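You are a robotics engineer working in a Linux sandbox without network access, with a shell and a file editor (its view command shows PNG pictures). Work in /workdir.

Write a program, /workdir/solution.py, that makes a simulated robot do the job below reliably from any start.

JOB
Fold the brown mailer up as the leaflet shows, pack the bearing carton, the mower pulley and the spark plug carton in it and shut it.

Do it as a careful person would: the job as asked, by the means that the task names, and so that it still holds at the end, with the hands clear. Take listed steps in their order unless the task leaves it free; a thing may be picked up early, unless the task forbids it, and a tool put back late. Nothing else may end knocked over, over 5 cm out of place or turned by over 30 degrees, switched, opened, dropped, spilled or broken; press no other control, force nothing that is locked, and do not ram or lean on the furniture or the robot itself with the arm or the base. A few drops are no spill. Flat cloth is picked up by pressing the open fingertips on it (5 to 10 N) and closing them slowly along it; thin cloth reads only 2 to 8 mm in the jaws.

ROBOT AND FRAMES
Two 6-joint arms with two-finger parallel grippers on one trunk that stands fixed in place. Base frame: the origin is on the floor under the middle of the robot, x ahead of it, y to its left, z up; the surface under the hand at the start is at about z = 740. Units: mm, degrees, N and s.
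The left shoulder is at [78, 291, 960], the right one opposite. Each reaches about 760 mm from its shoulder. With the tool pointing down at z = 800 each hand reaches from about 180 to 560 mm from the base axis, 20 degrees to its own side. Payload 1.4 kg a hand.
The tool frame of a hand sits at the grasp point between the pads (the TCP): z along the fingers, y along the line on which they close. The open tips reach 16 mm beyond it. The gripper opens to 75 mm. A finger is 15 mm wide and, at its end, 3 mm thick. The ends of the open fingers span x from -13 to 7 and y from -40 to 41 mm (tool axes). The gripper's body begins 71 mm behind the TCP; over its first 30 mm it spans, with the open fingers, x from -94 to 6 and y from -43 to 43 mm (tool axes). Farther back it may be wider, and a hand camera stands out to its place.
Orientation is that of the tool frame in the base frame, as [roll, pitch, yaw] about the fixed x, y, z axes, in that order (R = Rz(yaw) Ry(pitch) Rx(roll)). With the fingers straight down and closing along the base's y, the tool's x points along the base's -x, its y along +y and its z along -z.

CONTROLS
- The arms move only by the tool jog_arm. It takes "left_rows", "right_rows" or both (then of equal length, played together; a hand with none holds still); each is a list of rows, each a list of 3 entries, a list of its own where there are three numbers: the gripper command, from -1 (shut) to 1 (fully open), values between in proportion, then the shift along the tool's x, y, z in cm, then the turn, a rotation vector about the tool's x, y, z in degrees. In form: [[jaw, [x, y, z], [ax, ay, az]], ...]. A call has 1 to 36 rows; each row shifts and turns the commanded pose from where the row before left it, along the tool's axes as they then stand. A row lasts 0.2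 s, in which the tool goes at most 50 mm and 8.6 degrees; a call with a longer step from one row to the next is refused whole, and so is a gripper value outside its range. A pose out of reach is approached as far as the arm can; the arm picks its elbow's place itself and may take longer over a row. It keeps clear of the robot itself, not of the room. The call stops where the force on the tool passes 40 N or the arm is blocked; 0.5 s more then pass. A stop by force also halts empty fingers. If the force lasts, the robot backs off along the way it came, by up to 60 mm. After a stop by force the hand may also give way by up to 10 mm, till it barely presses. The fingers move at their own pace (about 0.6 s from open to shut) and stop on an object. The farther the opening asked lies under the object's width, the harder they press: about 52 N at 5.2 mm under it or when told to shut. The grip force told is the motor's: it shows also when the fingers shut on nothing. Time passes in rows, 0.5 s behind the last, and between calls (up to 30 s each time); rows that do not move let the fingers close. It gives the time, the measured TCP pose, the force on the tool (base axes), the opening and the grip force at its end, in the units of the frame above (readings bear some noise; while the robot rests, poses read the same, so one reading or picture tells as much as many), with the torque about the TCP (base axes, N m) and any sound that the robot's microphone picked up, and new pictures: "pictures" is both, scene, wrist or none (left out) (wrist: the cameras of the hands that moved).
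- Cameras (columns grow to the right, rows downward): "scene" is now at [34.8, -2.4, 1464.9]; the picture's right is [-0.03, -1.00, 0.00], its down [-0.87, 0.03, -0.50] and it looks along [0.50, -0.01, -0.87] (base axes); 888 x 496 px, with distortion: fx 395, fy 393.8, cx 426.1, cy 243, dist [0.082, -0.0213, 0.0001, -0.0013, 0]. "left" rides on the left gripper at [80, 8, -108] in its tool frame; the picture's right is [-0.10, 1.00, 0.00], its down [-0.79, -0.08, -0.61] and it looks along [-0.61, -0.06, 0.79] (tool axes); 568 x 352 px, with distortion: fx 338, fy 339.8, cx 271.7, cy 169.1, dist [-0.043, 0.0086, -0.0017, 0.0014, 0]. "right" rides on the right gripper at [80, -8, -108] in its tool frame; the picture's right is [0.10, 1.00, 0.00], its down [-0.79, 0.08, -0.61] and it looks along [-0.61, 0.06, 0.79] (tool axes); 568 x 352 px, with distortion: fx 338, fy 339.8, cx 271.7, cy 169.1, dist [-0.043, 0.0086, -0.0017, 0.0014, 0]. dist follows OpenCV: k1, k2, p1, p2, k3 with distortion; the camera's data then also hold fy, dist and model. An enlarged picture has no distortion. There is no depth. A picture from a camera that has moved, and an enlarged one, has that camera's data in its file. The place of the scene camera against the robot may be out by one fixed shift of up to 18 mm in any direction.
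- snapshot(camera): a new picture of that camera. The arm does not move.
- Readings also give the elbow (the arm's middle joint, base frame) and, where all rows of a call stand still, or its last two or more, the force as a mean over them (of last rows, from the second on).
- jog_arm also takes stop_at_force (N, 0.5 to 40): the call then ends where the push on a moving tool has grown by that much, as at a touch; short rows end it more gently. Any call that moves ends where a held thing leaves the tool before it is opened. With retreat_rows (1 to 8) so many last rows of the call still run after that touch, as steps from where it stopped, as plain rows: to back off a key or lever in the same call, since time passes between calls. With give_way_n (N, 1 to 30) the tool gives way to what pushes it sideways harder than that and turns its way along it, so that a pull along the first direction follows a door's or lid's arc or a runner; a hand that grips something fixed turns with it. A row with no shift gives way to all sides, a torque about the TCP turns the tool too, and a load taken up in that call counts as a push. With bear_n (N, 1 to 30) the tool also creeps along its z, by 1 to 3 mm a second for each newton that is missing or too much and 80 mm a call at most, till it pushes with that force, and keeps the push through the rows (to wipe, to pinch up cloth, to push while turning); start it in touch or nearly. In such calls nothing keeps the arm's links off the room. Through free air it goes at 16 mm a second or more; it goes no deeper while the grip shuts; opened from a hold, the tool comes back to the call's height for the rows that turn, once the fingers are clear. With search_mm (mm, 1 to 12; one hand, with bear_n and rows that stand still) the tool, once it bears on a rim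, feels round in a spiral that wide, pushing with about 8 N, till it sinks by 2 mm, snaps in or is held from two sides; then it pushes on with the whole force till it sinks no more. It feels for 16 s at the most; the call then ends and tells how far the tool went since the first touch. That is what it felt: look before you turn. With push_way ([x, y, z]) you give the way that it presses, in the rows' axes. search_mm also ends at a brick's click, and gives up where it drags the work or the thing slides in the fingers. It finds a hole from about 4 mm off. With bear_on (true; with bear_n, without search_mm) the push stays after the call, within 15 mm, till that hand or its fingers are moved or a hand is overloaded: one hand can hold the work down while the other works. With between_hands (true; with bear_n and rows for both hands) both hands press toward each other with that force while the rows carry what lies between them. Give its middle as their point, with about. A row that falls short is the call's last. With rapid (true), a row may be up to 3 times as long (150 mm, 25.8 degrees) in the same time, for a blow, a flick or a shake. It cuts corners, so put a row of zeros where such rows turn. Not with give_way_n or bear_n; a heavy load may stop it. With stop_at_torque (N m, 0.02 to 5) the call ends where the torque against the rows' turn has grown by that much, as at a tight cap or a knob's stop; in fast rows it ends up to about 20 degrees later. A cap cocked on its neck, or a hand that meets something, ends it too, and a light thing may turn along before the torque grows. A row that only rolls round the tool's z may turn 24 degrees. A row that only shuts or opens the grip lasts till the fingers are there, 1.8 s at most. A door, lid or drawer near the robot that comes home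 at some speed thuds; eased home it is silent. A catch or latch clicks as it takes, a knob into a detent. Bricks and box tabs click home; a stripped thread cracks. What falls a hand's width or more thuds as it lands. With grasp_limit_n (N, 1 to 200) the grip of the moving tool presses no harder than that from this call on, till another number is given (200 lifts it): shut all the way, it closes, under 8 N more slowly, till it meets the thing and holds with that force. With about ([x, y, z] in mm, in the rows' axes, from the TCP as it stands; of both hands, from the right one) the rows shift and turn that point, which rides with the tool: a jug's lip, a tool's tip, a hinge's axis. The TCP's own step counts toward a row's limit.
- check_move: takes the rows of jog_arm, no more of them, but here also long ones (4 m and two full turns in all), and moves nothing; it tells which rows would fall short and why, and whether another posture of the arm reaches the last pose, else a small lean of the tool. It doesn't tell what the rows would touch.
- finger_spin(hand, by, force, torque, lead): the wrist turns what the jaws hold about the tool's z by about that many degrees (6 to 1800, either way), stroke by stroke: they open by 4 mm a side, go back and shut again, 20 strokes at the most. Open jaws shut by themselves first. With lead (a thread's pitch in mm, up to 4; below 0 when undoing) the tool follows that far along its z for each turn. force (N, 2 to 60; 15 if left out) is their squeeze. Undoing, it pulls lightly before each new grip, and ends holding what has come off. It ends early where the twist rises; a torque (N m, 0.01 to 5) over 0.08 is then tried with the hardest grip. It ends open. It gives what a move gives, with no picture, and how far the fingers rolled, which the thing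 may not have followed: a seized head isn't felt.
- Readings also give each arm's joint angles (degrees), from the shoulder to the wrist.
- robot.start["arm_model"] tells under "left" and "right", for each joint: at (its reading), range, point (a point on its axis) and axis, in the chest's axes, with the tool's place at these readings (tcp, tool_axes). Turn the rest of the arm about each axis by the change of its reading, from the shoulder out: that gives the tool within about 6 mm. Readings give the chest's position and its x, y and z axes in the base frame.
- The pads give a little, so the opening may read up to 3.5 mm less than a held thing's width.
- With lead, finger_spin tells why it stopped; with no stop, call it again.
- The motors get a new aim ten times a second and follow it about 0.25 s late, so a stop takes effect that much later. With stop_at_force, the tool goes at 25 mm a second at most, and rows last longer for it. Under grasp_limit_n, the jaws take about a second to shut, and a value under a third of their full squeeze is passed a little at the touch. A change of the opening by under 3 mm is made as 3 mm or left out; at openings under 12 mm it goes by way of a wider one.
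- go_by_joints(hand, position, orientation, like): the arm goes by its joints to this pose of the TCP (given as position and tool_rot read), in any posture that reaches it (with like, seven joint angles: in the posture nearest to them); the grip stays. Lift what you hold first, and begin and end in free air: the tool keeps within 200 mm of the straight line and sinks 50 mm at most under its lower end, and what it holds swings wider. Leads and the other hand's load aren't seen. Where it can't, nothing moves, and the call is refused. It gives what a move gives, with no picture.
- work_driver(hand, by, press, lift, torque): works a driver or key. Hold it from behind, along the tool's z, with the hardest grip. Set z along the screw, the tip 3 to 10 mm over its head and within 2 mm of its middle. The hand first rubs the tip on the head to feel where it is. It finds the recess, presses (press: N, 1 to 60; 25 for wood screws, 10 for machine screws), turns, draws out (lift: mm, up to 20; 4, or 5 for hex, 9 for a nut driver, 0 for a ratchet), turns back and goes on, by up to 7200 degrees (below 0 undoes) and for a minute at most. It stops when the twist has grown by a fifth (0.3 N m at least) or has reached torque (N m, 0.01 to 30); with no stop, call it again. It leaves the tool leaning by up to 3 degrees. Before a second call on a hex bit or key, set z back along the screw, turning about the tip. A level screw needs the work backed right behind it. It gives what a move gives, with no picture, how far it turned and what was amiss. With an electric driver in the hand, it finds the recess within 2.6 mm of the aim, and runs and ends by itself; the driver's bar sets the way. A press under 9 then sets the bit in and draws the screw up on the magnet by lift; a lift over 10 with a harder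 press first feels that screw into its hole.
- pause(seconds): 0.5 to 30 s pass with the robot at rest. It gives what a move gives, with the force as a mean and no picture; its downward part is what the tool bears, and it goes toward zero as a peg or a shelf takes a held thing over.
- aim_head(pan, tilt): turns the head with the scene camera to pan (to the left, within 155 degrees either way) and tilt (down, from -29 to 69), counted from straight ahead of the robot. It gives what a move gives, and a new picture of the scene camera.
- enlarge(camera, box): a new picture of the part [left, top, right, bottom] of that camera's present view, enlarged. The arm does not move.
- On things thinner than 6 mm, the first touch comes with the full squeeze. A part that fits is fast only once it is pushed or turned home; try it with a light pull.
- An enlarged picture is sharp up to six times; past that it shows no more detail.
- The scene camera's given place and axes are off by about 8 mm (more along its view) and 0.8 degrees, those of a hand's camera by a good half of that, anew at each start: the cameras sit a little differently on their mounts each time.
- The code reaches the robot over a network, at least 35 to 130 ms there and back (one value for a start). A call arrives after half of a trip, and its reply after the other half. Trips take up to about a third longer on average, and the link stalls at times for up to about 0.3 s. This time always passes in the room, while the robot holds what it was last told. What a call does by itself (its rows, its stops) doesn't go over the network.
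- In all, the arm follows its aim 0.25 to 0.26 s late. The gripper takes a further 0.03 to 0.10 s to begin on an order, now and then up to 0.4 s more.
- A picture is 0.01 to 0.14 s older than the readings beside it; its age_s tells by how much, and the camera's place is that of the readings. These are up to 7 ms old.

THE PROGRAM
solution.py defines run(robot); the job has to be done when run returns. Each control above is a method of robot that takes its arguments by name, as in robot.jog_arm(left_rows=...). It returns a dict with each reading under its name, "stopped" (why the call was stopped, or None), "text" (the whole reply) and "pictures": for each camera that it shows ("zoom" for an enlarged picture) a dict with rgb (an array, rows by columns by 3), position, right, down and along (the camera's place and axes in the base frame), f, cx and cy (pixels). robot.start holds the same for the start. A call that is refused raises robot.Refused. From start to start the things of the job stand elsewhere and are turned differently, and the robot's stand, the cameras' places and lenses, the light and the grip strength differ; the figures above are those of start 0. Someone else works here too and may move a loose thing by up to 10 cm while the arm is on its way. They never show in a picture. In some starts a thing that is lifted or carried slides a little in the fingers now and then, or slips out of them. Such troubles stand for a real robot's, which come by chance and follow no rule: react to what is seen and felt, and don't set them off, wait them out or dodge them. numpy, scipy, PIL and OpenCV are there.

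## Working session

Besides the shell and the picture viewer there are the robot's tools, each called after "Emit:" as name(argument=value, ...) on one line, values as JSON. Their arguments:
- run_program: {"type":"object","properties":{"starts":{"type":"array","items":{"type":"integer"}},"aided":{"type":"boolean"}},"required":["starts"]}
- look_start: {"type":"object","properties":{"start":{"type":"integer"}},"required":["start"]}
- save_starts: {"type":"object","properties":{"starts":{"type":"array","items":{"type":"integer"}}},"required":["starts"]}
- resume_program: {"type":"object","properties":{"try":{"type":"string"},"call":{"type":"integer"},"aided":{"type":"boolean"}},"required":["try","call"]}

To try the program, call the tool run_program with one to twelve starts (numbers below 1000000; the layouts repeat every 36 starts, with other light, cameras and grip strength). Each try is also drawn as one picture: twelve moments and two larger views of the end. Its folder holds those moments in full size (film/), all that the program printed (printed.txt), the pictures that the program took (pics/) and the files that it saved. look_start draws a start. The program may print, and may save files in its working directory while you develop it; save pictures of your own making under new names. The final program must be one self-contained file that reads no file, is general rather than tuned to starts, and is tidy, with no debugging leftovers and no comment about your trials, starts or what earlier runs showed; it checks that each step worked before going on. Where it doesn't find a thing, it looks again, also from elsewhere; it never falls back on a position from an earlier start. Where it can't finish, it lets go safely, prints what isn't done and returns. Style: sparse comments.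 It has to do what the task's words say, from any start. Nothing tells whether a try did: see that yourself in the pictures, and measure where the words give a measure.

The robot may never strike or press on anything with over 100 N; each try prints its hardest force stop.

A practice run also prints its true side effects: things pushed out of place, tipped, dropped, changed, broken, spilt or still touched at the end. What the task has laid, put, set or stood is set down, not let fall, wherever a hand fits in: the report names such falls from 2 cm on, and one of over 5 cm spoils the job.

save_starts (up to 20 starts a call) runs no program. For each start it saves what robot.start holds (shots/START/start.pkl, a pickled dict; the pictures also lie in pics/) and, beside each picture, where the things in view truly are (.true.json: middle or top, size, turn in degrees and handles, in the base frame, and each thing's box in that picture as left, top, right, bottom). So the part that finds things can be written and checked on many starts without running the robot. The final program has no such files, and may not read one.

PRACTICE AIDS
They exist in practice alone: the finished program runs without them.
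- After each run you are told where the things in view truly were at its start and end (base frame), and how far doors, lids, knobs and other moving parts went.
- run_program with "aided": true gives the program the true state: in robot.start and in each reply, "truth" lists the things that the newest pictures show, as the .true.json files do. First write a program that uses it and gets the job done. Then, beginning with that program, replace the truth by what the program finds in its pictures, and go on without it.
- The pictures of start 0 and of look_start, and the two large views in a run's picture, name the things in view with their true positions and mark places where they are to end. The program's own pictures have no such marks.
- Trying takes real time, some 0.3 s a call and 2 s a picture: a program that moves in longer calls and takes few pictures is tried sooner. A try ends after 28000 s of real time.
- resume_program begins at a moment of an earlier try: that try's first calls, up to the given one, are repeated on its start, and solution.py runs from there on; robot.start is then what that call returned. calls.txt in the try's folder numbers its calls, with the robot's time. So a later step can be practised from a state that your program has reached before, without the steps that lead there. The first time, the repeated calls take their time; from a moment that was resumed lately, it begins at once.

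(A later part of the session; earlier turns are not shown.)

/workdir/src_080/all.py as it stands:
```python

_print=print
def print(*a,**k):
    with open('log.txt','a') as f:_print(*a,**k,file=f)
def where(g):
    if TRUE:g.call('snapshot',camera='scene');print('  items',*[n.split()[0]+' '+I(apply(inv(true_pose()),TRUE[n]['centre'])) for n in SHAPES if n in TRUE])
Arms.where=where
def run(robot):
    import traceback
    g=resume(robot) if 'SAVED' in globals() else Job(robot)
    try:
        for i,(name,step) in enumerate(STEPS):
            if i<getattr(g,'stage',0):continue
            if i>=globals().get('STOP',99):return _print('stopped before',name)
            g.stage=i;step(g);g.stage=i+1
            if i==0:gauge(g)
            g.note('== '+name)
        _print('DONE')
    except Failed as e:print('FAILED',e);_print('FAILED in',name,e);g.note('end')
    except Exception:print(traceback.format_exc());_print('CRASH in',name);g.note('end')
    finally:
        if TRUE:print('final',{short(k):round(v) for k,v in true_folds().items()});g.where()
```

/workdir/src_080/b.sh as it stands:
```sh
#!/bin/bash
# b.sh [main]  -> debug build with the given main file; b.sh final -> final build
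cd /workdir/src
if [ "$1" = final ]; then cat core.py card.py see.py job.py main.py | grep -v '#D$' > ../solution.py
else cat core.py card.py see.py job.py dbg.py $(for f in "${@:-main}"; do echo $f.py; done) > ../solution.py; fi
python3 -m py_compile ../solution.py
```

```bash
cd /workdir; cat src/see.py src/main.py src/dbg.py src/all.py src/b.sh; cat src/r.py; cat dev/st.py
```

```text
# ---------------------------------------------------------------- sight

CELL = 4.0
GRID = np.stack(np.meshgrid(np.arange(0, 1000, CELL), np.arange(-800, 800, CELL), indexing='ij'), -1)


def ramp(x, low, high):
    return np.clip((x - low) / (high - low), 0, 1)


def sample(image, pixels):
    flat = pixels.reshape(-1, 2).astype(np.float32)
    flat = np.r_[flat, np.zeros((256 - len(flat) % 256, 2), np.float32)].reshape(-1, 256, 2)
    return cv2.remap(image, flat, None, cv2.INTER_LINEAR).ravel()[:pixels.size // 2].reshape(pixels.shape[:-1])


class View:
    """A picture without distortion, its camera, and what each pixel looks like."""

    def __init__(self, picture):
        axes = np.c_[picture['right'], picture['down'], picture['along']]
        self.pose = pose(picture['position'], Rotation.from_matrix(axes).as_matrix())
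        self.focus = np.array([picture['f'], picture.get('fy', picture['f'])])
        self.centre = np.array([picture['cx'], picture['cy']])
        K = np.diag([*self.focus, 1.0])
        K[:2, 2] = self.centre
        self.rgb = cv2.undistort(picture['rgb'], K, np.array(picture.get('dist', np.zeros(5)), float))
        r, g, b = cv2.split(np.log(cv2.GaussianBlur(self.rgb.astype(np.float32), (0, 0), 0.7) + 8))
        # Colours are told by how they differ from the green table's, whatever the light.
        green, hue = (np.abs(g - b - 0.24) < 0.21) & (r - g < 0.18) & (g > 3.9), r - 1.5 * g + 0.5 * b
        usual = [-0.07, 0.19, 4.8]
        if green.sum() > 2000:
            green &= hue < np.percentile(hue[green], 10) + 0.08
            usual = [np.median(c[green]) for c in (r - g, g - b, g)]
        red, yellow, light = r - g - usual[0], g - b - usual[1], g - usual[2]
        self.light = light
        self.golden = ramp(yellow - red, 0.25, 0.4) * ramp(light, -1.2, -0.8)
        self.blue = ramp(yellow, -0.3, -0.45)
        self.pale = np.maximum(ramp(yellow - 0.3 * red, -0.08, -0.14) * ramp(light, -0.8, -0.4),
                               ramp(light, 0.4, 0.55) * ramp(yellow, 0.0, -0.05))
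        self.table = ramp(red, 0.2, 0.06) * ramp(yellow, -0.2, -0.1) * ramp(light, -1.7, -1.3) * (1 - self.golden)
        self.card = (ramp(red, 0.06, 0.2) * ramp(yellow - np.maximum(0, 0.6 * red - 0.15), -0.04, 0.05)
                     * ramp(yellow - red, 0.35, 0.25) * ramp(light, -1.4, -1.0))
        self.behind = np.maximum(self.table, ramp(light, 0.2, 0.35) * ramp(yellow, 0.06, 0.0))

    def showing(self, name):
        """How much each pixel looks like the named thing, and like what lies round it."""
        near_blue = cv2.dilate(cv2.blur(self.blue, (3, 3)), np.ones((int(self.focus[0] / 20),) * 2))
        own = {SPARK: self.golden, BEARING: np.maximum(self.blue, self.pale * near_blue),
               PULLEY: self.pale * (1 - near_blue)}[name]
        return own, np.maximum(self.table, self.card) * (1 - own)

    def project(self, points, camera=None):
        p = apply(inv(self.pose if camera is None else camera), points)
        return p[..., :2] / np.maximum(p[..., 2:], 15) * self.focus + self.centre

    def from_above(self, image):
        return sample(image, self.project(np.dstack([GRID, np.full(GRID.shape[:2], TABLE)])))

    def cast(self, points):
        """Where points seem to lie on the table, in cells of the grid."""
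        eye = self.pose[:3, 3]
        return ((eye + (points - eye) * (TABLE - eye[2]) / (points[:, 2:] - eye[2]))[:, :2] - GRID[0, 0])[:, ::-1] / CELL


def dotted(outline, step=5.0):
    corners = np.array(outline, float)
    return np.concatenate([np.linspace(a, b, int(norm(b - a) / step) + 2)[:-1]
                           for a, b in zip(corners, np.roll(corners, -1, 0))])


def slab(outline, heights, step=5.0):
    dots = dotted(outline, step)
    return np.array([np.c_[dots, np.full(len(dots), w)] for w in heights])


RIMS = {name: slab(panel[3], (0.0, 3.0)) for name, panel in PANELS.items()}
CUTS = np.cumsum([len(ring) for rings in RIMS.values() for ring in rings])[:-1]


def prism(outline, height):
    rings = slab(outline, np.linspace(0, height, 5), 2.5)
    return rings.reshape(-1, 3), np.arange(1, 5) * rings.shape[1]


def oblong(a, b):
    return [(-a, -b), (a, -b), (a, b), (-a, b)]


SPARK, BEARING, PULLEY = 'spark plug carton', 'bearing carton', 'mower pulley'
SHAPES = {SPARK: prism(oblong(42, 15), 18), BEARING: prism(oblong(27, 27), 16),
          PULLEY: prism([(27 * cosd(a), 27 * sind(a)) for a in range(0, 360, 15)], 16)}
ALIKE = {SPARK: 180, BEARING: 90, PULLEY: 10}


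def rims(folds):
    """Dots round both faces of all panels, in the mailer's frame."""
    return np.concatenate([apply(place(name, folds), rings).reshape(-1, 3) for name, rings in RIMS.items()])


def shadow(dots, cuts, shape):
    mask = np.zeros(shape, np.uint8)
    for ring in np.split(np.int32(np.clip(dots, -5000, 5000) * 8), cuts):
        cv2.fillPoly(mask, [ring], 1, shift=3)
    return mask


def stencil(dots, cuts, band):
    """+1 inside the outline and -1 in a band round it, and the cell of its corner."""
    corner = np.floor(dots.min(0)) - band - 1
    mask = shadow(dots - corner, cuts, tuple(np.int32(dots.max(0) - corner)[::-1] + band + 2))
    wide = cv2.dilate(mask, cv2.getStructuringElement(cv2.MORPH_ELLIPSE, (2 * band + 1,) * 2))
    return np.float32(2.0 * mask - wide), corner


def search(view, above, dots, cuts, start, turns, reach, band=5):
    """The pose near start at which the outline of dots covers most of a map, and how well (up to 1)."""
    best = start, -1.0
    for turn in turns:
        T = start @ pose([0, 0, 0], rz(turn))
        kernel, corner = stencil(view.cast(apply(T, dots)), cuts, band)
        score = cv2.filter2D(above, -1, kernel, anchor=(0, 0), borderType=cv2.BORDER_CONSTANT) / np.abs(kernel).sum()
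        shift = GRID - GRID[0, 0] - corner[::-1] * CELL
        score[(np.abs(shift) > reach).any(-1)] = -1
        cell = np.unravel_index(score.argmax(), score.shape)
        if score[cell] > best[1]:
            best = pose([*shift[cell], 0]) @ T, float(score[cell])
    return best


def match(inner, outer, dots, cuts, reach):
    """Pairs dots on the drawn outline with edges from inner to outer: (which, normals, places, dots in sight)."""
    mask = np.float32(shadow(dots, cuts, inner.shape))
    way = np.concatenate([np.roll(ring, -1, 0) - np.roll(ring, 1, 0) for ring in np.split(dots, cuts)])
    normal = way[:, ::-1] * [1, -1] / (np.linalg.norm(way, axis=1, keepdims=True) + 1e-6)
    side = sample(mask, dots - 1.6 * normal) - sample(mask, dots + 1.6 * normal)
    normal *= np.sign(side)[:, None]
    framed = (dots > 4).all(1) & (dots < np.array(mask.shape[::-1]) - 5).all(1)
    index = np.flatnonzero((np.abs(side) > 0.75) & framed & (sample(mask, dots + 5 * normal) < 0.1))
    steps = np.arange(-reach - 5, reach + 5.1, 0.5)
    line = dots[index, None] + steps[:, None] * normal[index, None]
    a, b = sample(inner, line).cumsum(1), sample(outer, line).cumsum(1)
    score = (a[:, 10:-10] - a[:, :-20] + b[:, 20:] - b[:, 10:-10]) / 20
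    best = np.argmax(score - 0.15 * np.abs(steps[10:-10]) / reach, 1)
    good = (score[np.arange(len(index)), best] > 0.68) & (best > 0) & (best < score.shape[1] - 1)
    places = (dots[index] * normal[index]).sum(1) + steps[10 + best] + 0.25
    in_sight = (a + b)[:, -1] > 0.6 * len(steps)
    return index[good], normal[index][good], places[good], (good | in_sight).sum()


def align(images, draw, cuts, spread, reaches=(24, 16, 10, 6, 4, 3)):
    """The x for which draw(x), dots for each (inner, outer) image, lies on the edges, and the share that does."""
    spread = np.asarray(spread, float)
    x = np.zeros(len(spread))
    for reach in reaches:
        pairs = [match(*image, dots, cuts, reach) for image, dots in zip(images, draw(x))]

        def miss(x):
            return np.concatenate([(dots[i] * n).sum(1) - p for dots, (i, n, p, _) in zip(draw(x), pairs)])
        first = miss(x)
        J = np.array([(miss(x + d) - first) / 0.1 for d in np.eye(len(x)) * 0.1]).T
        step = np.zeros(len(x))
        for soft in reach / np.array([1, 2, 3, 3, 3]):
            weight = 0.1 / (1 + ((first + J @ step) / soft) ** 2) ** 2 / max(soft / 2, 1)
            step = -np.linalg.solve(J.T * weight @ J + np.diag(spread ** -2), J.T * weight @ first + x / spread ** 2)
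        x = x + step
    return x, (np.abs(miss(x)) < 2).sum() / max(len(draw(x)[0]) / 20, sum(p[3] for p in pairs))


def unfold(view, M, folds, creases):
    """Tries each crease through its range for the outline that covers most card and least else."""
    image = cv2.blur(view.card - view.behind, (3, 3))[1::3, 1::3]

    def cover(angles):
        return (image * shadow(view.project(apply(M, rims(angles))) / 3, CUTS, image.shape)).sum()
    for name in creases:
        options = [{**folds, name: a} for a in range(-20, 150, 8)]
        best = max(options, key=cover)
        folds = best if cover(best) > 1.01 * cover(folds) else folds
    return folds


def fluted(view, M, angles):
    """The angle at which the front wall's cut edge lies best on the dashes of the flutes, and how clear they are."""
    line = np.linspace([-95, -133.2, 1.5], [95, -133.2, 1.5], 190)
    pixels = view.project(np.array([apply(M @ place('front', {'front': a}), line) for a in angles]))
    light, card = sample(view.light, pixels), sample(cv2.blur(view.card, (5, 5)), pixels) > 0.25
    dashes = np.minimum(np.abs(light[:, 3:] - light[:, :-3]), 0.5) * card[:, 3:] * card[:, :-3]
    score = cv2.GaussianBlur(dashes.mean(1)[:, None], (1, 0), 0, sigmaY=1.5)
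    return float(angles[score.argmax()]), float(score.max())


def spot(view, name, near=None, reach=130):
    """The likeliest pose of a thing, anywhere or near a pose, and how well it fits."""
    own, around = map(view.from_above, view.showing(name))
    if name == PULLEY and near is None:
        # The leaflet and the robot are as pale as the pulley, but much larger.
        disc = cv2.getStructuringElement(cv2.MORPH_ELLIPSE, (25, 25))
        own *= 1 - cv2.morphologyEx(np.uint8(view.from_above(view.table) - own < 0.5), cv2.MORPH_OPEN, disc)
    start, reach = (on_table(440, 0, 0), [330, 600]) if near is None else (near, reach)
    return search(view, own - around, *SHAPES[name], start, range(0, ALIKE[name], 10), reach, 3)


def trace(view, name, T):
    """A thing's pose, made to fit its edges."""
    dots, cuts = SHAPES[name]

    def moved(x):
        return T @ pose([*x[:2], 0], rz(x[2]))
    x, _ = align([view.showing(name)], lambda x: [view.project(apply(moved(x), dots))], cuts,
                 [10, 10, 10], np.array([8, 6, 4, 3]) * max(1, view.focus[0] / 900))
    return moved(x)


def fingertips(views):
    """Pixels of the two open fingertips, which stay dark in all of a hand's pictures."""
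    _, labels, stats, _ = cv2.connectedComponentsWithStats(np.uint8(np.max([v.rgb.max(2) for v in views], 0) < 100))
    dark, middle, tips = (stats[:, 4] > 3000)[labels] & (labels > 0), int(views[0].centre[0]), []
    for left in (middle - 135, middle + 30):
        rows, columns = np.nonzero(dark[70:, left:left + 105])
        if not len(rows):
            raise Failed('the hand cameras do not show the fingers')
        top = rows < rows.min() + 3
        tips.append([left + columns[top].mean(), 68.5 + rows[top].mean()])
    return np.array(tips)


def calibrate(scene, shots, M):
    """Fits the flat blank's pose, the scene camera, and each hand's camera and joint offsets to all pictures.

    shots[hand] lists (view, joint readings, tool reading).
    """
    ends, flat, mounts = np.array([[3.3, -39.3, 16], [3.3, 39.3, 16]]), rims({}), {}
    for h in HANDS:
        views = [s[0] for s in shots[h]]
        nominal = inv(shots[h][0][2]) @ views[0].pose
        nominal[:3, 3] = np.mean([(inv(T) @ v.pose)[:3, 3] for v, _, T in shots[h]], 0)
        tips = fingertips(views)
        fit = least_squares(lambda x: (views[0].project(ends, nominal @ pose(x)) - tips).ravel(), np.zeros(3))
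        mounts[h] = nominal @ pose(fit.x)

    def unpack(x):
        hands = {h: (y[:6], pose(y[6:9]) @ about(TIP, rotv(y[9:])) @ mounts[h]) for h, y in zip(HANDS, x[9:].reshape(2, 12))}
        return M @ pose([*x[:2], 0], rz(x[2])), nudge(x[3:9]), hands

    def draw(x):
        blank, fix, hands = unpack(x)
        dots = apply(blank, flat)
        return [scene.project(dots, scene.pose @ fix)] + [
            v.project(dots, forward(h, q + hands[h][0] + sag(q)) @ hands[h][1]) for h in HANDS for v, q, _ in shots[h]]
    views = [scene] + [s[0] for h in HANDS for s in shots[h]]
    spread = [30, 30, 3, 12, 12, 16, 0.8, 0.8, 0.8] + 2 * [1, 1, 1.2, 3, 3, 4, 0.4, 0.4, 0.4, 0.5, 0.5, 0.5]
    x, share = align([(v.card, v.behind) for v in views], draw, CUTS, spread, (50, 40, 30, 20, 12, 8, 5, 4))
    return *unpack(x), share




STEPS = (('finding the mailer', Job.calibrate), ('making room', Job.clear_table),
         ('the back wall', Job.fold_back), ('the back ears', Job.turn_back_ears),
         ('the front wall', Job.fold_front), ('the front ears', Job.turn_front_ears),
         ('the right side', Job.fold_right), ('the left side', Job.fold_left), ('packing', Job.pack),
         ('the flap', Job.fold_flap), ('the wings', Job.crease_wings), ('shutting the lid', Job.shut_lid))


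def run(robot):
    job = Job(robot)
    for i, (_, step) in enumerate(STEPS):
        try:
            step(job)
        except (Failed, robot.Refused) as trouble:
            job.let_go()
            print(f'Stopped: {trouble}. Not done:', ', '.join(name for name, _ in STEPS[i:]))
            return
    print('The mailer is folded, packed and shut.')
import pickle
np.set_printoptions(precision=1,suppress=True,linewidth=200)
LOG=[];LAST={};TRUE={}
NM={'front wall':'front','back wall':'back','lid':'lid','tuck flap':'tuck'}
for _s in HANDS:NM.update({_s+' front ear':_s+' front ear',_s+' back ear':_s+' back ear',_s+' lid wing':_s+' wing',_s+' outer wall':_s+' outer',_s+' wall top':_s+' top',_s+' inner wall':_s+' inner'})
_call=Arms.call
def _logged(s,name,**k):
    r=_call(s,name,**k)
    x=[l for l in r['text'].split('\n') if l and not l.startswith(('left_','right_','clock','chest','head pan','stops so far')) and 'cx and cy' not in l and 'joints allow' not in l and l!='taken' and name not in('enlarge','aim_head')]
    if x:print(' >>',' | '.join(x).replace('out of reach, approached as far as the arm can','OOR').replace('; the commanded pose is now the measured one','').replace(' (1 is at the shoulder)','')[:130])
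    for t in r.get('truth',[]):TRUE[t['name'].replace('brown mailer ','')]=t
    LOG.append(dict(name=name,clock=s.reply['clock'],pose={h:s.pose(h) for h in HANDS},width={h:s.width(h) for h in HANDS},truth=dict(TRUE),M=getattr(s,'M',None),folds=dict(getattr(s,'folds',{}))))
    return r
Arms.call=_logged
def true_pose():
    m=TRUE['brown mailer'];return on_table(*m['centre'][:2],m['yaw'])
def true_folds():return {NM[n]:t['now'] for n,t in TRUE.items() if n in NM}
< truncated lines 293-350 >
...;~\xa4y\xfb_\xd2a\xf7\xc7\xf4\xfc\xfb;\xe4\x16s\x95\x82\xfd\xceS\xb7\t\'\xe8\xb7\xc7\xd1\xb4;d7\xdd_\xb4Y\x99\x83m\x8a\xf9\x1d\t\xcd\x80\x8a\x0f\x07\x8c\xf5\xdf-1?J\xb3\x8f\xb5\xd5Z9\x89\x84\xf0O\x9f^)\xe0e\xc0\xcf\x80\xa7\x01_\x03\xde\x06\xfc\xcd\xccs\xa3)\xb2\xdf$\n\xc95\x93\xdc\xf7,\xa07m\x97\xd3\x89t\xebh\xd1\x8a\xad\xf4}\xd8^\xaa\xff\xe2\x10\x15\x99z\x8aR\x05\\\xa4\x8b\xd7\xae\xd3\xea!\xf7h\xb8W,5?\xf2\x9a|\xbb\x7f&\xf0H\xe0\x93\x9ay;p\xf5\xcf\x8e\\\xfaT\x16\xce\xbb\xc0\x85\x1dz\xbb\xf2\xeb*\xb9\xf9fv\x0f>\xfe ?o\xd9^\x88\x17\x8e\xf1\xe6q-K\xf2\xc0R\xbe\xfc\x8d\xbd\xbf\xc4\x0f\x95$\xae}V\x83\x176\xe5\xf7\xd92~\xc4g\xef\x87\x86\x91R#\x82:CSh\xc1\x8f\x158\xa0H9\x0ek\xec\xc7m\x87\x97\xe2\xbe\x1b\x8a\xf1\xe8[\x85y\xae\x93\x17\xaf\x0f\xf4\xe4\x83]\xf3\xf0\xe5\x199\x15\xfe\x18<2\xf8\xe4\xa2\xf53*\xfcr\x83\xd5\xf6\xdc\xf1j\n\xfe\x90\xfd\x9d\xf0\x1d\x9fQ\xadS\x0f\xc0\xc9\xd2\xdc\x11\x97\x84Oy\x86\x9e\x05\x1d\x15\xfe\xe5>\xaa\xfcn\xbb\xc9\xe7\x07\x1a\xb2\xf7\x92\xee\xbf[G=\xa49\xbf!)\x92\xd09\xbca#\xe7P\xe2\x87\xe9%\xee\xbeP#\xdfo\xca\xef\xb3U\xfcH\xc8\xde\xa36\x04\xf9=\xf8H\xa6\xd2O?\x95\xe5,kJs\x81k%\xb8\\&o\xaeU\xbe\x10\xb7\xee\x98\x9f\xfb\xfc\xe6\xce#\xf7\xe7\xe2\xd9\xcfs\xf0Zw\x17\x85G\x06\x9f\x0c^9UL\x1a\x06\xcf\x1c\xde\xe5\x13\r:\xf8\x8a\x96\xe4{B\xa7~\xbcK\xef._#O\xff\x0bTs\xf2I\xd5\xe7\x97\x1b\xb2\xf7\x92\xea\xbf\x9b\xe6\x04\xe9\xbf\x8f\xcd\xf9>S\x8b\xc4\x0f\x89\x1f\xba$\xee\xbeP#\xdfo\xca\xef\xb3E\xfcH\xcc\xd6\xa3\xae\x10\xb5!\xd8\xdf\xa6R[\xaeS4d\xef\x99\xe6\x14\xa8/\xb6\xf4\xad\xbaD\xe2\x87\xc4\x0f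]\x12w_X\xdb\xf7\xda:~\xe8k\xebQW\x88\xbdmJ\xb5\xe5:EK\xef;S\x8b\xad\xafI\xe2\x87\xc4\x0f]"\xf1C\xbd}\xab\xaf\x9dG\x9c\x00[\x8f}mj\x95\xe7\xc4:\xc4\xd6\xd7e\xeb\xf8\xa1\xf1\xd5$~\x98V$~\xa8\xb3o\r\xb1\xf1\xe0\x98\x10\'`O\xab\xa1\xf2\x9cX^l}]\xb6\x8c\x1fq\xfd5\x89\x1f\xa6\x13\xed}\x01\x0e\xda\xda\xbe\xd7\x16\xf1\xc3P\xfb\x8e\xfc\x048&\xecg\xb5T\x9e\x13\xcb\x8a\xad\xaf\xcbV\xf1C\xc6\xe5\xea\x8af_h\xee\x07\xfd[\xfbb\x1d\xdfkk\xf8a\x8cmGn\x1b\xf9\t\xece5U\x9e\x13\xcb\x89\xad\xaf\xcbZ\xf1\xa3\xf3\xcd\xac\xdcp}6\xa6a9\xb9X\xa3<\xecZ\xd8\x93S\x7f(\xc0O\x8f\x15\x96q\xb9\x19DS\xc7\xf2\xefL3\xf3\xde\xabJLl\t?\x8c\xb5\xeb\xa8\x8bBn\x1b\xfbXm\x95\xe7\xc42b\xeb\xeb\xb26\xfc\xb0\xdb\x9d\x91\x83:8\xb2w\xb9,\x9c=\xa3\x0b\xdb_\xcd\xc1\xb1\xabr\xf1\xa5\xc1\xee\x1c]/\xbf\x8c\xcb\xcd,\x9a\xfdam\xdfi+\xf8\x91\x14\x9b\x8e\x9aZ\xd4Ea\x0f\x9bC\xe591\xbf\xd8\xfa\xba\xac\x05?\xa6\xcfJ\xcd\x17\x83\xd3r\xb6\xc7\xe9\x14\x0cy<>3\xc7\xb4q\xe6\x03\xbe\xd9yMZ7\x9eu1\x0f\x8fX\xee\xa9\x97\xdf\xa6\x89\xf9%~$]$~\x18\x8f\x1fI\xb5\xe7\xb8\x8f\x81\x9aZ\xec_s\xa9<\'\xe6\x15[_\x975\xe0G\x0f\xcf\x14\xbc\xeaHJ\xfe;\xd2N\xc1\x90}\xd9\x1cx\xf5}G\x9e\xb9-\x0b\x0f\xff\xd5\x85#[\xb8r\x8b\x92\xb9\xf5\xf6\xdb\x10\xf3#\xf6\x97\xf8\x91t\xd1pV\xd6\xf6\x9d\xd6\x8e\x1f\xa6\xb0\xe5\xb8\xcb\x87\xfb\x18\xd8\xbb\xe6TyN\xcc\'\xb6\xbe.K\xe2G\xe6T\xcf\xe8\xd7\xba/)\xc3\x8274\xfc\xf9{\x02\x86 \x0e\x19\xd6==\xf7\x0c\xca\xc4\xcd\xb2:q\xf5\xbf\x9c\xd9wSv\xce;B\x7f\xbf\r1?b\x7f\x89\x1f\xa6\x13k\xfbNk\xc6\x0fS\xd9q\xdc\x03\xc7]>\xec[s\xa9\xe6}\xf2\x9c\x98Gl}]\x96\xc0\x8f\xc0\x1d\xb7h{\xa6\xbb\xe4\xdf\xfc\x01m\\\xf97\xf9|\x8eU0\x04qH\xc4K;\xae\x16\x9d\x96}\xa69p\x9e\xce_\xb1C\x85\xac\xfc\xca1\x9bA~\x1bb~\xc4\xfe\x92\xd75\x9dX\xdbwZ+~\x98\xd2\x96\xa3\x87\x08\xee\x81c\xcf\x9aK\xf1>\xbcW\x9e\x13\xf3\x88\xad\xaf\xcb\x9c\xf8\xd1\xad\xef9zx\xf0\x02u\xc8q\x99\xfe\xeax\x8dZo\xbdI\xd72\xdcQ0\x04qH\xbbW\x1f(wh*N\x9f\'\r\xbf\x8cM\xcf7\xf6f\xe2\xa3\x93\x9c\x0c\xf6\xdb\x10\xf3#\xf6\x97\xbc\xee\x97+\xd6\x88\x1f\xa6\xb6\xe5\xe8?\x85\x1e"\xd8\xaf\xe6R\xbc\x0f\xef\x95\xe7\xc4<b\xeb\xeb2\x17~\xb8\x0e=L\xbf\x9d=F\xce\xf9O\xd1\xf8\xdeg\xc9\xf1\xc0y\x1a\xe5rI\xc1\x10\xc4!N\xa9\x9e\xd1\xbd\x85o\xe9ZT\n>\xd2\xc7\x9e7UK\xc7\xf3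]3\xf2\x98G_\x19\x15\x83#\xf6\x97\xbc\xee\x97+\xd6\x86\x1fj\xd8r\xf4.D\xff)\xecUs)\xde\x87\xf7j\xbeA\x9e\x13u\xc5\xd6\xd7\xa56~T\x0f\xdcN\x07\xc6\xee"\xbe\xbe\x97v\x978@\x15\x06\x1f\xa2\xad\xa7\x8eR\x19\x8f\x93\n\x86 \x0e\xd9\x91\xe9.MZ\xf3\x98:7xE\xfc\xf6#\xfdz<\x15\xf7\x9d\x9b\x86\xdb\xf6\xcc\x90\xa4\x18\\\x17\xb6H\xfc\xf82\xc4\x9a\xf0C-[\x8e\xbe\xb7\xe8]\x88\xf7\x98K\xf1>\xbcW\xfb;\xe49QOl}]j\xe1G\xdfw\xbf\xd3\xcb\x905\xd4s\xc6zz\xf2p\x13u\t\xd8F\xf7G\xef\xa4\xf6W\xf6\xd0-\xef\xfd\n\x86 \x0e\xe9\x98\xe32U\xdaq\x8b\xb2\xb5zHO\xec\x9f\xd3\x81%\xef\xa8V\x81\x94\\\xee\x8d=\x178\x9c.\xc91\xb8.\x95\xf8a\xfbb\r\xf8\x81\x9e\xe6j\xdar<\x1f}o\xf1.s)\xde\xa7k]\xf2\x9c\xa8#\xb6\xbe.S\xe3\xc7\x92\rs(\x7f\x9a\x054/|\x11\xe5^\xbc\x94f\xbc^A\xd9\xab\xad\xa6\xc9S\xd7Q\x96\xfb\x1bi\xac\xffV\x05C\x10\x87|\x9d\xff\x14=:x\x81\xfe\xe8r\x9dfd\xbeG=\xd7?\xa1\xea\x8d^\x93\xfb\x87O\xf4\xa1\xb6\x9d\xc9bp]*\xf1\xc3\xb6\xc5\xd2\xf8\x81^\xe6\x98\x87\xa1\xa6-\xc7\xf3\xf1\x1e\xbc\xcf\\\x9a\xd0\xba\xe491\xbd\xd8\xfa\xbaL\x89\x1f\r\xf6L\xa2SNS\xa9V\xeb\x19tx\xedl\xaaj7\x9f\xf6\xd5[HAQKh\xe7\x8b\xe5T>x\x95\x82!\x88C\xf6\x948@S\xcf\x1e\xa3\xee}\xcfQU\xb7+\x94{\xf7mz\xd9\xe6\x11\x1dK\xfb\x82\xa2\x96\xbf\xa7\x1d\x8bM\x1b\x83\xebR\x89\x1f\xb6+\x96\xc4\x0f(\xe6``\x96\x92\x9a\xb6\x1c\xcf\xc7{4\xef4\x87&\xb6.yNL+\xb6\xbe.S\xe0\xc7\xcf\x03\x87Q\xcac#\xe8\x87\\\xbf\xd2\xbb\xae\xe3\xe8\xbb\x9d\x13\xe9\xb9\xe3o\xd4\xa3\xc5t\xfa{\xd5,\xea\x94b\x1e\xdd\r\x8bR0\x04qH\xd7\x80mT\xf9\xfa^\xca9\xf40=\xf7:M\x87\x8f\\\xa4y\xddoP\xbf\xac\xf7)lS,y5}\xa3J\x0c\xaeK%~\xd8\xa6X\n?4\x8a\x19J\x98\xc3\xa7\xa6-\xc7\xf3\xf1\x1e\xed\xf7\xaa\xad\xfa\xacK\x9e\x13\xd3\x89\xad\xaf+)\xf8\xd1\xb1{\x0fj\x9d\xf9;j\xba\xe6{*\\\xe8\'Z\xdc\xefg\xf2<\xfc\x0b\xcdu\x1dMn\x9d\xc7\xd2\xb4m\x13\xc8%\xe3\x14\x9a\x181M\xc1\x10\xc4!9\xaa\xad\xa6\xd8\x87\x9b(z\xec.\x9a\xe3\x13M}\xce\x1f\xa7\xd0\x01\x7fR\xfe<W\xe9\xc3\xde\xbf\xe8L\xfb\xbfU\x8d\xc1e\\\xfee\x88%\xf0C[1\x7f\x0f3\\\xd5\xb4\xe5x>\xde\x13\xf7\xddj\xaa>\xebr\xdb}\x9b\x82\xdd\xae(\xf5\xf8\xa8\xa9D]\x0c8\x05p\x0b\xe0\x18\xe49\xd1_l}]\xc6\xe0\x07f\x17\xef\x1d\xd6\x84\xb6y\xb5\xa2\xf5\x07\xbf\xa1\xdf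;v\xa3E\x19z\xd3\x9c\xe5\x03\xa8f\x81\xc1t\xa8\xcfP\n\x8e\x1eN{\xb3\x8d\xa2\xc0\x0ec\x14\x0cA\x1c\xb2\xbf\xdeB\x9a\xf9z\x05E\xceXO5\x02\xb7\x93\xc7\xad?\xe8\xed\xb0#t\xaa\xf0\x19Zr<\x86\x06\xf5\xbcI\r]\x1e\xa8\x1e\x83\xcb\xb8\xdc\xf6\xc5\xdc\xf8\x11W1\xbb\x15\xf3\xbf\xd5\xb4\xe5x>\xde\xa3\xeb\xfdj\xa9\xbe\xeb:x\xe4"=\xf5:\xad\xd4\xe5\xa3\xb6\x12\xf51\xe0\x16\xc01\x80k\x90\xe7D?\xb1\xf5u\x19\x8a\x1f\x98Y\x8c\xb9\xf7\xce\x815(\xd3\xf5:\x94fp#\xfa\xec\xde\x82\xde\xecmGO\xdbt\xa1\x07\xf6\x91tka?\xea\xe6\xf9#=\x8c\x1c\xa2`\x08\xe2\x90o[L\xa7jv\xf3)\xcf\xe2\xa5\xf4:d\r\x1d\x7f\xbc\x99\x16N\xd8M\xdf\xfb\x1d\xa4\xfa1\'\xa8\xc8\x0f\xe7\xc9\xce\xe3\x9a\xd9bp\x19\x97\xdb\xb6\x98\x13?t)\xe6~/\xbewVU[\x8e\xe7\xe3=\xf1}\x83\x1aj\xc8\xbaz\x9d?N\xb3|\xa2\x95\xfa|\xd4X\xa2N\x06\x1c\x03\xb8\x06p\x0e\xf0\x1b\xe1?\xcas\x12\xbf\xd8\xfa\xba\x0c\xc1\x0f(\xe6\xddw\r\xf7\xa5\xf6\xaf\xcbS\x8b\xa9D\x8d\xfc\xabS\x9d\x98\xda\x142 \x9c\xd8\xad\x19\x05\xechC\xbe\xcd;Q\xb1\xcf=\x14\x0cA\x1c\x92\xab\xf3Xz\xe1\xf8\x1b\x1dY;\x9b\x16\x84/\xa2\xfe\xef~\xa7:\xb37P!\xdaA)\xee\xec\xa3\xf3#\x8e\xd2*\xef\xb34\xec\xd4%\xb3\xc5\xe0\xf1\xa9\xc4\x0f\xdb\x10s\xe1G|Z\xef\xc5!:Y\xf9\x98\xaa\xb6\x1c\xcf\xc7{\x12\xfa\x0eS\xab!\xebz=\xec\x08\xe5\xbd\xf5\x87r\xc7\x0bu\xfa\xa8\xb5D\xbd\x0c\xb8\x06\rv\xc0\x7f\x84\x1f\t[ \xcf\xc9\xff\x17[_\x97\xbe\xf8\xa1\xd1\x03]\xf3\xd0.\xc7\x02\xb4yUQZ\x13\xe6C\xcb\x9e\xfa\xd3\x82\t\x95h\xa6OU\x9a|6\x94\xc6\xf4\xaeO\xc3]\x9a*\x18\x828\x04\\\x16\xf2!\xc8\xa9\xd7n=\x83\n\xa4Y@\x1f\x97.\xa3s\xa1ki\xc5\xd3-4d\xf2\x1ej\xea\x7f\x88J]9i\xf6\x18<>\x95\xf8a\xfdb\x0e\xfcHH\x07\x86\xed\xa5\xb7s\xf7\xabj\xcb\xf1|\xbc\'\xb1o1\xa5\x1a\xba\xae\x05\x13v\xd3\xd1\xc7\x9b\x95\xbb^\xa8\xd7G\xcd%\xeaf\xc09hc\x07\xfcI\xd8\x04\xf8\x97\xf2\x9c\xfc+\xb6\xbe.}\xf0C[\xb3\x17\xc8LN\xd1.\x94\xa1C.\xb2K\x9f\x8f>,-,\xf6NIz\xfc\xb0\x0c\xdd\x1d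]\x91\xae{\x07+\x18\x82}\x02.\x0b\xf9\x10\xe4\xd4\xdfw\x1dG\xa7\x9d\xa6\xd2\xd2\rshp\xe3\xc5\xd4\xe8\xe3J*>o#\xa5\r\xdeIW\xef\xed\xa7\x8d\xa3M\xe7\xcb\x99\x82[\x90\xf8a\xdd\xa26~$\xa6\x0bWl%\x8f\x8f;T\xb5\xe5x>\xde\xa3\xcf\xf7\x98J\r]W\x01\xdaA\xb5goP\xee\x0b\xe3\xce\x17\xea\xf6Q{\x89\xfa\x19p\x0f\xda\xd8\x01\xbf\x12\xb6\x01~\xa6<\'\xff\x88\xad\xaf+1\xfc\x88\xab\x9d\xae\xa6\xa06\x83\xd2RD^Gj\xb0\xc7\x99j\xb5\xce)|\x0e\x0f\xaa\x14U\x90\xfc\x83\x8b+\x18\x82\xfd\x01.\x0b\xf9\x10\xe4\xd4Q\x97\x85\xda^\xdc\x0f\xf1n7\x93\xec\xd3G\xd1\xa5\x15\xcbi]\xd8:\x1a\xf9b+\xb5\x9e\xba\xd7b1xB*\xf1\xc3zEM\xfc\xd0G\x8f\xa7[G5\x1aoT\xd5\x96\xe3\xf9x\x8f\xbe\xdfd\n5f]gB\xd7\n?r\x99ro\x18w\xbf\xc05\x80s\x00\xf7\x00\x0eB\x1b;\xe0_\xc2F\xc0\xdf\x84\xdf\x99\xdc\xcf\x89\xad\xaf+\xa1s\xa8K\xbf\xf3\xbe\x15\xd4\xb1{lP\xd35\x1f\x83\x16\xf7K-\xf6IF\x11\xabf\xa1\t\x119\x14\x0c\xc1\xbe\x00\x97\x85|\x08r\xea\xa8\xcbBm/\xee\x87\\\xec1\x9eV;O\xa3\xe1\x9b\xe7R\x8b\x88%\xe4\x97b59F%\xce\x15\xa8\x1d\x83\'\xc4\x1f\xc0\x17\xc3y\xea\xb5a%\xcdrZL\x07\xba\xce\xa1\'\x87~\x13q\xd88\n\xfa\xe9\x17\xeat\xf5G\xca\xdf\xbb\'}\xe7\xddF\xa9KCm\x01\xf2C\xe0\xf8\x10\xa7\x01k\xf1{e\xba~*hM\xd8\xba \x81\xa1A\x02W\x83\x04\xd6~\xd1\xe7BmQ\x0b?\xf4\xd5\xd7m\x97+{BM[\x8e\xe7\xe3=\x86|WR\xd5\x98u\x85\x7f\\I\x83\x1a/VzO\xe0\xfe0\xee\x80\x81s\x00\xf7\x00\x0e\x02\\\x846v\xc0\xcf\x84\xad\x80\xdf\t\xff\x13~\xa8\xc4\x0f\xdb\x94\xf8\xcea|\x9as\xf6>\xc5\x16~v\xbf&\xec\xe0\xa3\xa0[\x0b\xdf\x06=\x8c\xb4S0\x04\xfb\x01>\x05\xf2!\xc8\xa9\xa3.\x0b\xb5\xbd\xb8\x1f\x82;\x86\x11y\xc7\x90\xcf\xbe\xc9\xe4\xd0a\x16\xddtXH[W\xad\xa0\xf1\xf5\xd6[<\x06OH\xf1,\xf8d8Wy\xf7,\xa0\xea\xb9fR\xcf~\x93h\xc6\xb9\xd1\xb4\xaf\xe4\xcf\x14\x93s\x00\x15=\xdb\x99~\x18\x1d!b\x9eP\xa5>\r5\x06\xc8\x13\x81\xebC\xbc\x06\xcc\xc5\xef\xb6\xcbqQP\x9bA\xc3\xc5\xefWG\xe0\x88\xb3\xc0\x90U_\xec\xb9P[\xd4\xc0\x0fC\x14{\x01\xfe\x84\x9a\xb6\x1c\xcf\xc7{\x0c\xfd\xb6\xa4\xa8\xb1\xeb\xb2K\x1fEE\xdb\xcdT8\x06p\r\xe0\x1c\xc0=\x80\x83\x00\x17\x01NB\x1b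;\xe0o\xc2f\xc0\xff\x84\x1f\n\x7f\x14~\x96-\xe2\xc7\r\xad\x19\x9d\xc6\xa8\xa5\xbf\xdfX\xc1\xb7\xc3\x86\xc1\x96\xc1\xa6\xc1\xb6\xe1\xef\x96\x90\xc2\x06\xc2\x8f^0aw\xd0\xe4\xb3\xc7\x82\x86\xbb\\R0\x04\xfb\x00\xbe\x04\xf2!\xc8\xa9\xa3.\x0b\xb5\xbd\xb8\x1f\x82;\x86\xe9\x8a\x0e\xa1k\'F\xd2\xa6\xc8\t4&\xdbtj\xbfm\x1eUh\xb1\xd4jb\xf0\x84TrW\xd6\'\xa6\xc6\x0fC\x15~\x04bQ5m9\x9e\x8f\xf7\x18\xf3}\xc6jR\xd6\xb5\xcay\x1a]\xe81^\xe1\x1a\xc09\x80{\x00\x07\x01.\x02\x9c\x04\xb8\tm\xec\x80\xdf\t\xdb\x01?\x14\xfe(\xfcR\xf8Y\xb6vV4{\xd185\xef\xba\x92\x8au\xda\xaa\xc1\x0ep)\xcf\xdatQ\xfe^\x89)0\x06\x1cLU\xbb\xf9\xf0\x9f\x15\x0c\xc1\xdf\x1f>\x04\xe2P\xe4\xd4Q\x97\x85\xda^\xdc\x0f\xc1\x1dC\xdcS\xcf\xb6i\x10\x89\x7f\x96\xcay\x8e\xa5,\xd1S\xe8~\xa7\xd9\xb4\xdbq\x91\xd5\xc4\xe0\x89\xa9\xc4\x0f\xeb\x12S\xe2\x871\x8a\x18\x14<\xa6\x9a\xb6\x1c\xcf\xc7{\x8c\xfdFs\xaf\x0b\xdc\x028\x06p\r\xe0\x1c\xc0=\x80\x83\x00\x17\x01N\x02\xdc\x048\nm\xec\x80\xff\t\x1b\x02\x7f\x14~)\xfcS\x8d\xafj+gE{/\x1a\xa2\xda\x1c\x84\xb9\xf4\x9f\xf7\x19\x8bu\xffU\rv\x18\xb2f\xc4)\xe0\xef\x1fF\x0eQ0\x04\x7fw\xf8\x0e\x88?\x91SG]\x16j{q?\x04w\x0cqO\xbd\xc7\xf1\x8e\x94\xdb\xa5\x1f\xdd)6\x94v\x9e\x1eE\x93\xfbL\xa4.\xae3\xac.\x06OL%~X\x8f\x98\n?\x8cU\xf0\x97\xc8\x81\xa9i\xcb\xf1|\xbc\')\xdfi\xeeu\x81c\x00\xd7\x00\xce\x01\xdc\x038\x08p\x11\xe0$\xc0M\x80\xa3\x00W\xa1\x8d\x1d\xf0CaK\xe0\x97\xc2?\xd5\xf6W\xad\xe5\xac\xe8\xe3\x87\xc36\xea\xe3\x83C59P\xfcs\xa6\xb2\xe7\x86\xd8|s\xbf7\xee\xfb\x11\xaf\xe0\xef\r\x9f\x01q\'\xb8K\xe4\x8a\x913F\xee\x189d\xe4\x92\x91SFn\x199f\xe4\x9a\x91s\xc6\xfe\x8cU\xd1wS\x93[\x90\xf8a\x1db\n\xfcH\x8a"\xf7\x85\xbd\xac\xa6-\xc7\xf3\xf1\x9e\xa4~\xab9\xd7\x05\x8e\x01\\\x038\x07p\x0f\xe0 \xc0E\x80\x93\x007\x01\x8e\x02\\\x058\x0bm\xec\x80?\n\x9b\n\x1b\xac\xed\xafjl\x9d\xb9\xfdtC\xfcv\x8dM|\xfa?\x9b\x98X\x0e\x00\x1a\xdfz\xd5\xd6\xb8\xb9WK\xfc\x8e\xda\xf9\x12\xc4\x9b\xe0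,\x91#F\xae\x189c\xe4\x8e\x91CF.\x199e\xe4\x96\x91cF\xae\x19\xfbs\xa6\xf0q\xac5\x06\xd7G%~X^\x92\x8a\x1fIU\xece\xf8Cj\xdar<\x1f\xef1\xc5\xf7\x9as]\xe0\x1a\xc09\x80{\x00\x07\x01.\x02\x9c\x04\xb8\tp\x14\xe0*\xc0Y\x80\xbb\xd0\xc6\x8e\xf8\xfcbKc\x87\xbe\xf6\x10\xebH\x0c7\x12\xc2Js\xa9%mOB\xe7\xf6\x86\x19x\x03k\xe1\x16$~XV\x92\x82\x1f\xa6P\xf8C\x88\xa9\xd5\xb4\xe5x>\xdec\xaao6\xd7\xba\x8c\xadgO\xc8/\xb6\xf4~\x8bO\xe2\xee\xc3\xc4\x14>\xb7\xa5\xb8\xab\xff\xaa\xed\xe2\x87\xb5\xc7\xe0\xfa\xaa\xc4\x0f\xcb\x89\xb1\xf8a*EL\r\x1b\xa9\xa6-\xc7\xf3\xf1\x1eS~\xb7\xb9\xd6\x95\\\xea\xd9\xb5\xf7\xa1\xbe\xfc\x915pH\xb6\x8a\x1f\xe6Psp\x0b\x1a\x95\xf8a\x191\x06?L\xa9\xb0\x8d\xf0\xaf\xd5\xb4\xe5x>\xdec\xeao7\xd7\xba\x92\xc3y\xd0\xecCC\xf3\xc7\x96\x8f\x01l\x0f?l)\x067D%~\x98_\x0c\xc5\x0fS\xabf\x8e\x81\x9a\xb6\x1c\xcf\xc7{\xd4\xf8~s\xad\xebK?\x0f\xc6\xf8\xfe\xff\xf2V\x12?\xf4\xc5\x0f[\x8c\xc1\rQ\x89\x1f\xe6\x15C\xf0C\r\xd5\xcc1P\xd3\x96\xe3\xf9x\x8fZk0\xd7\xba\xe4y\xf8W\xfe\x1b\xafH\xfc\xd0\x07?\xcc\xad\xe6\xe0\x16\x92k\xbcn-\xa2\xd9\x87\x89\xd5\x92k\xcf\x1e0\xa5j\xe6\x18\xa8i\xcb\xf1|\xbcG\xad5\x98s]\xf2<\xfc#\x12?\x0c\xc3\x0fK\xa89\xb8\x85\xe4\x1a\xaf[\x8bhs\x01\xf1\xd5\x92\xc7\x9d=`J\xd5\xcc1P\xd3\x96\xe3\xf9x\x8f\x9a\xeb0\xe7\xba\xe4y\x90\xf8a\x08~XJ\xcd\xc1-\xc8x\xdd\xf2\x92\xd8^TS5s\x0c\xd4\xb4\xe5x>\xde\xa3\xf6Z\xcc\xb5.\xd9\x8bZ\xe2\x87\xbe\xf8aI5\x07\xb7 \xe3u\xcbKB{Qm\xd5\xcc1P\xd3\x96\xe3\xf9x\x8f9\xd6c\xaeu}I\xb5\xbb\xc6\x88\xc4\x8f\xc4\xf1\xc3\xd2j\x0enA\x1f\xeeA\xe2\x87\xba\x12\xdf^4\x87j\xe6\x18\xa8i\xcb\xb5\xfb\xd1~I\xebJ\xcegA\xe2\x87\xe58\x03k\x88\xc1\x8d\xe1\x1e\x92\xfb\x99QKt\xedEs\xa9f\x8e\x81\x9a\xb6<n?\xda/e]\xc9\xf9,h\xd7\xf1Zr\xcd\xd6\x88\x1f\xd6\xa2\xe6\xe0\x16\x0c\xe5\x1e\x92\xf3\x99QK\xe2\xeeEs\xaaf\x8e\x81\x9a\xb6\\W?\xda/a]\x1aM\xceg\xc1\x921\x80\xe6\xfd\x96z\xaf\xa58\x03k\x8a\xc1\x8d\xe1\x1e\x92\xfb\x991\xb5h\xefEs\xabf\x8e\x81\x9a\xb6\xdcR\xfdY\xd5^\x97\xb6&\xd7\xb3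 \xf1\xc3\xfc\x9c\x81\xb5\xc5\xe0\xc6p\x0f\xc9\xf9\xcc\x98Zn\xfc\x87K6\xaf\x1a3;\xc7P\xb5\xe4|\x08s\xe1Ur\xaa\xbd\xd2\x16\x89\x1f\xe6\xe7\x0c\xac1\x067\x86{\x90\xf8a\x1a\xd1\x9cAK\xa8)\xe7\xb8%\xa4\xb6<\x9f\xce\xd05Zz?\x99S$~\x94\xb1X\xffzk\x8b\xc1uib\xdcCr\xc1\x8f\x84l\x95\xa5\xbf-)bN\x9b\xfe\xa5\xae\xebK\xd9\x0b\xc6\x88\xa5\xd7mi\xfc\xb0|\xff\xfa\xf8\xd5\xdc1\xb8\xf1\xdcC\xf2:7\x9a\xbd\xa3QK\x7f\x8f\x14\xeb\x90\xe4v\x0e \xc9\x1d?,\x11[\xeb\xab\x96\x88\xc1\x8d\xe5\x1e,\xf17\xb4\x94h\xf6\x8e\x06c-\xfd=R\xa4XJ,}\xfe-\x89\x1f\xdav\xd1\x12\xdf\x90\x98X\x1a\xbf\x92+>$&\x12?\xa4H\xf9G,m\x1f,\x1b\x7fH\xbb(\xc5p\x91\xfc\x95\x14)\xff\x88\xa5\xed\xa8\xc4\x0f)\xb6&26\x93"\xe5\x1f\xb1\xf4\x19\x90\xf8!E\x8a\x14)\xb6)\x96\xb6\xa3\x12?\xa4H\x91"\xc56\xc5\xd2vT\xe2\x87\x14)R\xa4\xd8\xa6X\xda\x8eJ\xfc\x90"E\x8a\x14\xdb\x14K\xdbQ\x89\x1fR\xa4H\x91b\x9bbi;*\xf1C\x8a\x14)RlS,mG%~H\x91"E\x8am\x8a\xa5\xed\xa8\xc4\x0f)R\xa4H\xb1M\xb1\xb4\x1d\x95\xf8!E\x8a\x14)\xb6)\x96\xb6\xa3\x12?\xa4H\x91"\xc56\xc5\xd2vT\xe2\x87\x14)R\xa4\xd8\xa6X\xda\x8eJ\xfc\x90"E\x8a\x14\xdb\x14K\xdbQ\x89\x1fR\xa4H\x91b:1\xa7]\xb3\xb4\x1d\x95\xf8!E\x8a\x14)\xa6\x13\x89\x1f\xe6y\xaf\xc4\x0f)\xa6\x90\xc9i\xfe\xf7o&\xf5\x9a\xd4\xbaw\xb1\xff\x03\xc8\xec\x15m')}
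# st.py RUN:CALL ... -> src/r.py (states for resumes, told apart by the clock)
import pickle,sys,zlib
S={}
for a in sys.argv[1:]:
    r,n=a.split(':');LOG,ST=pickle.load(open(f'/workdir/runs/{r}/log.pkl','rb'));n=int(n)
    S[ST[n][0] if isinstance(ST[n],tuple) else LOG[n-1]['clock']]=(n,zlib.compress(ST[n][1] if isinstance(ST[n],tuple) else ST[n]))
open('/workdir/src/r.py','w').write(f'SAVED={S!r}\n')
```

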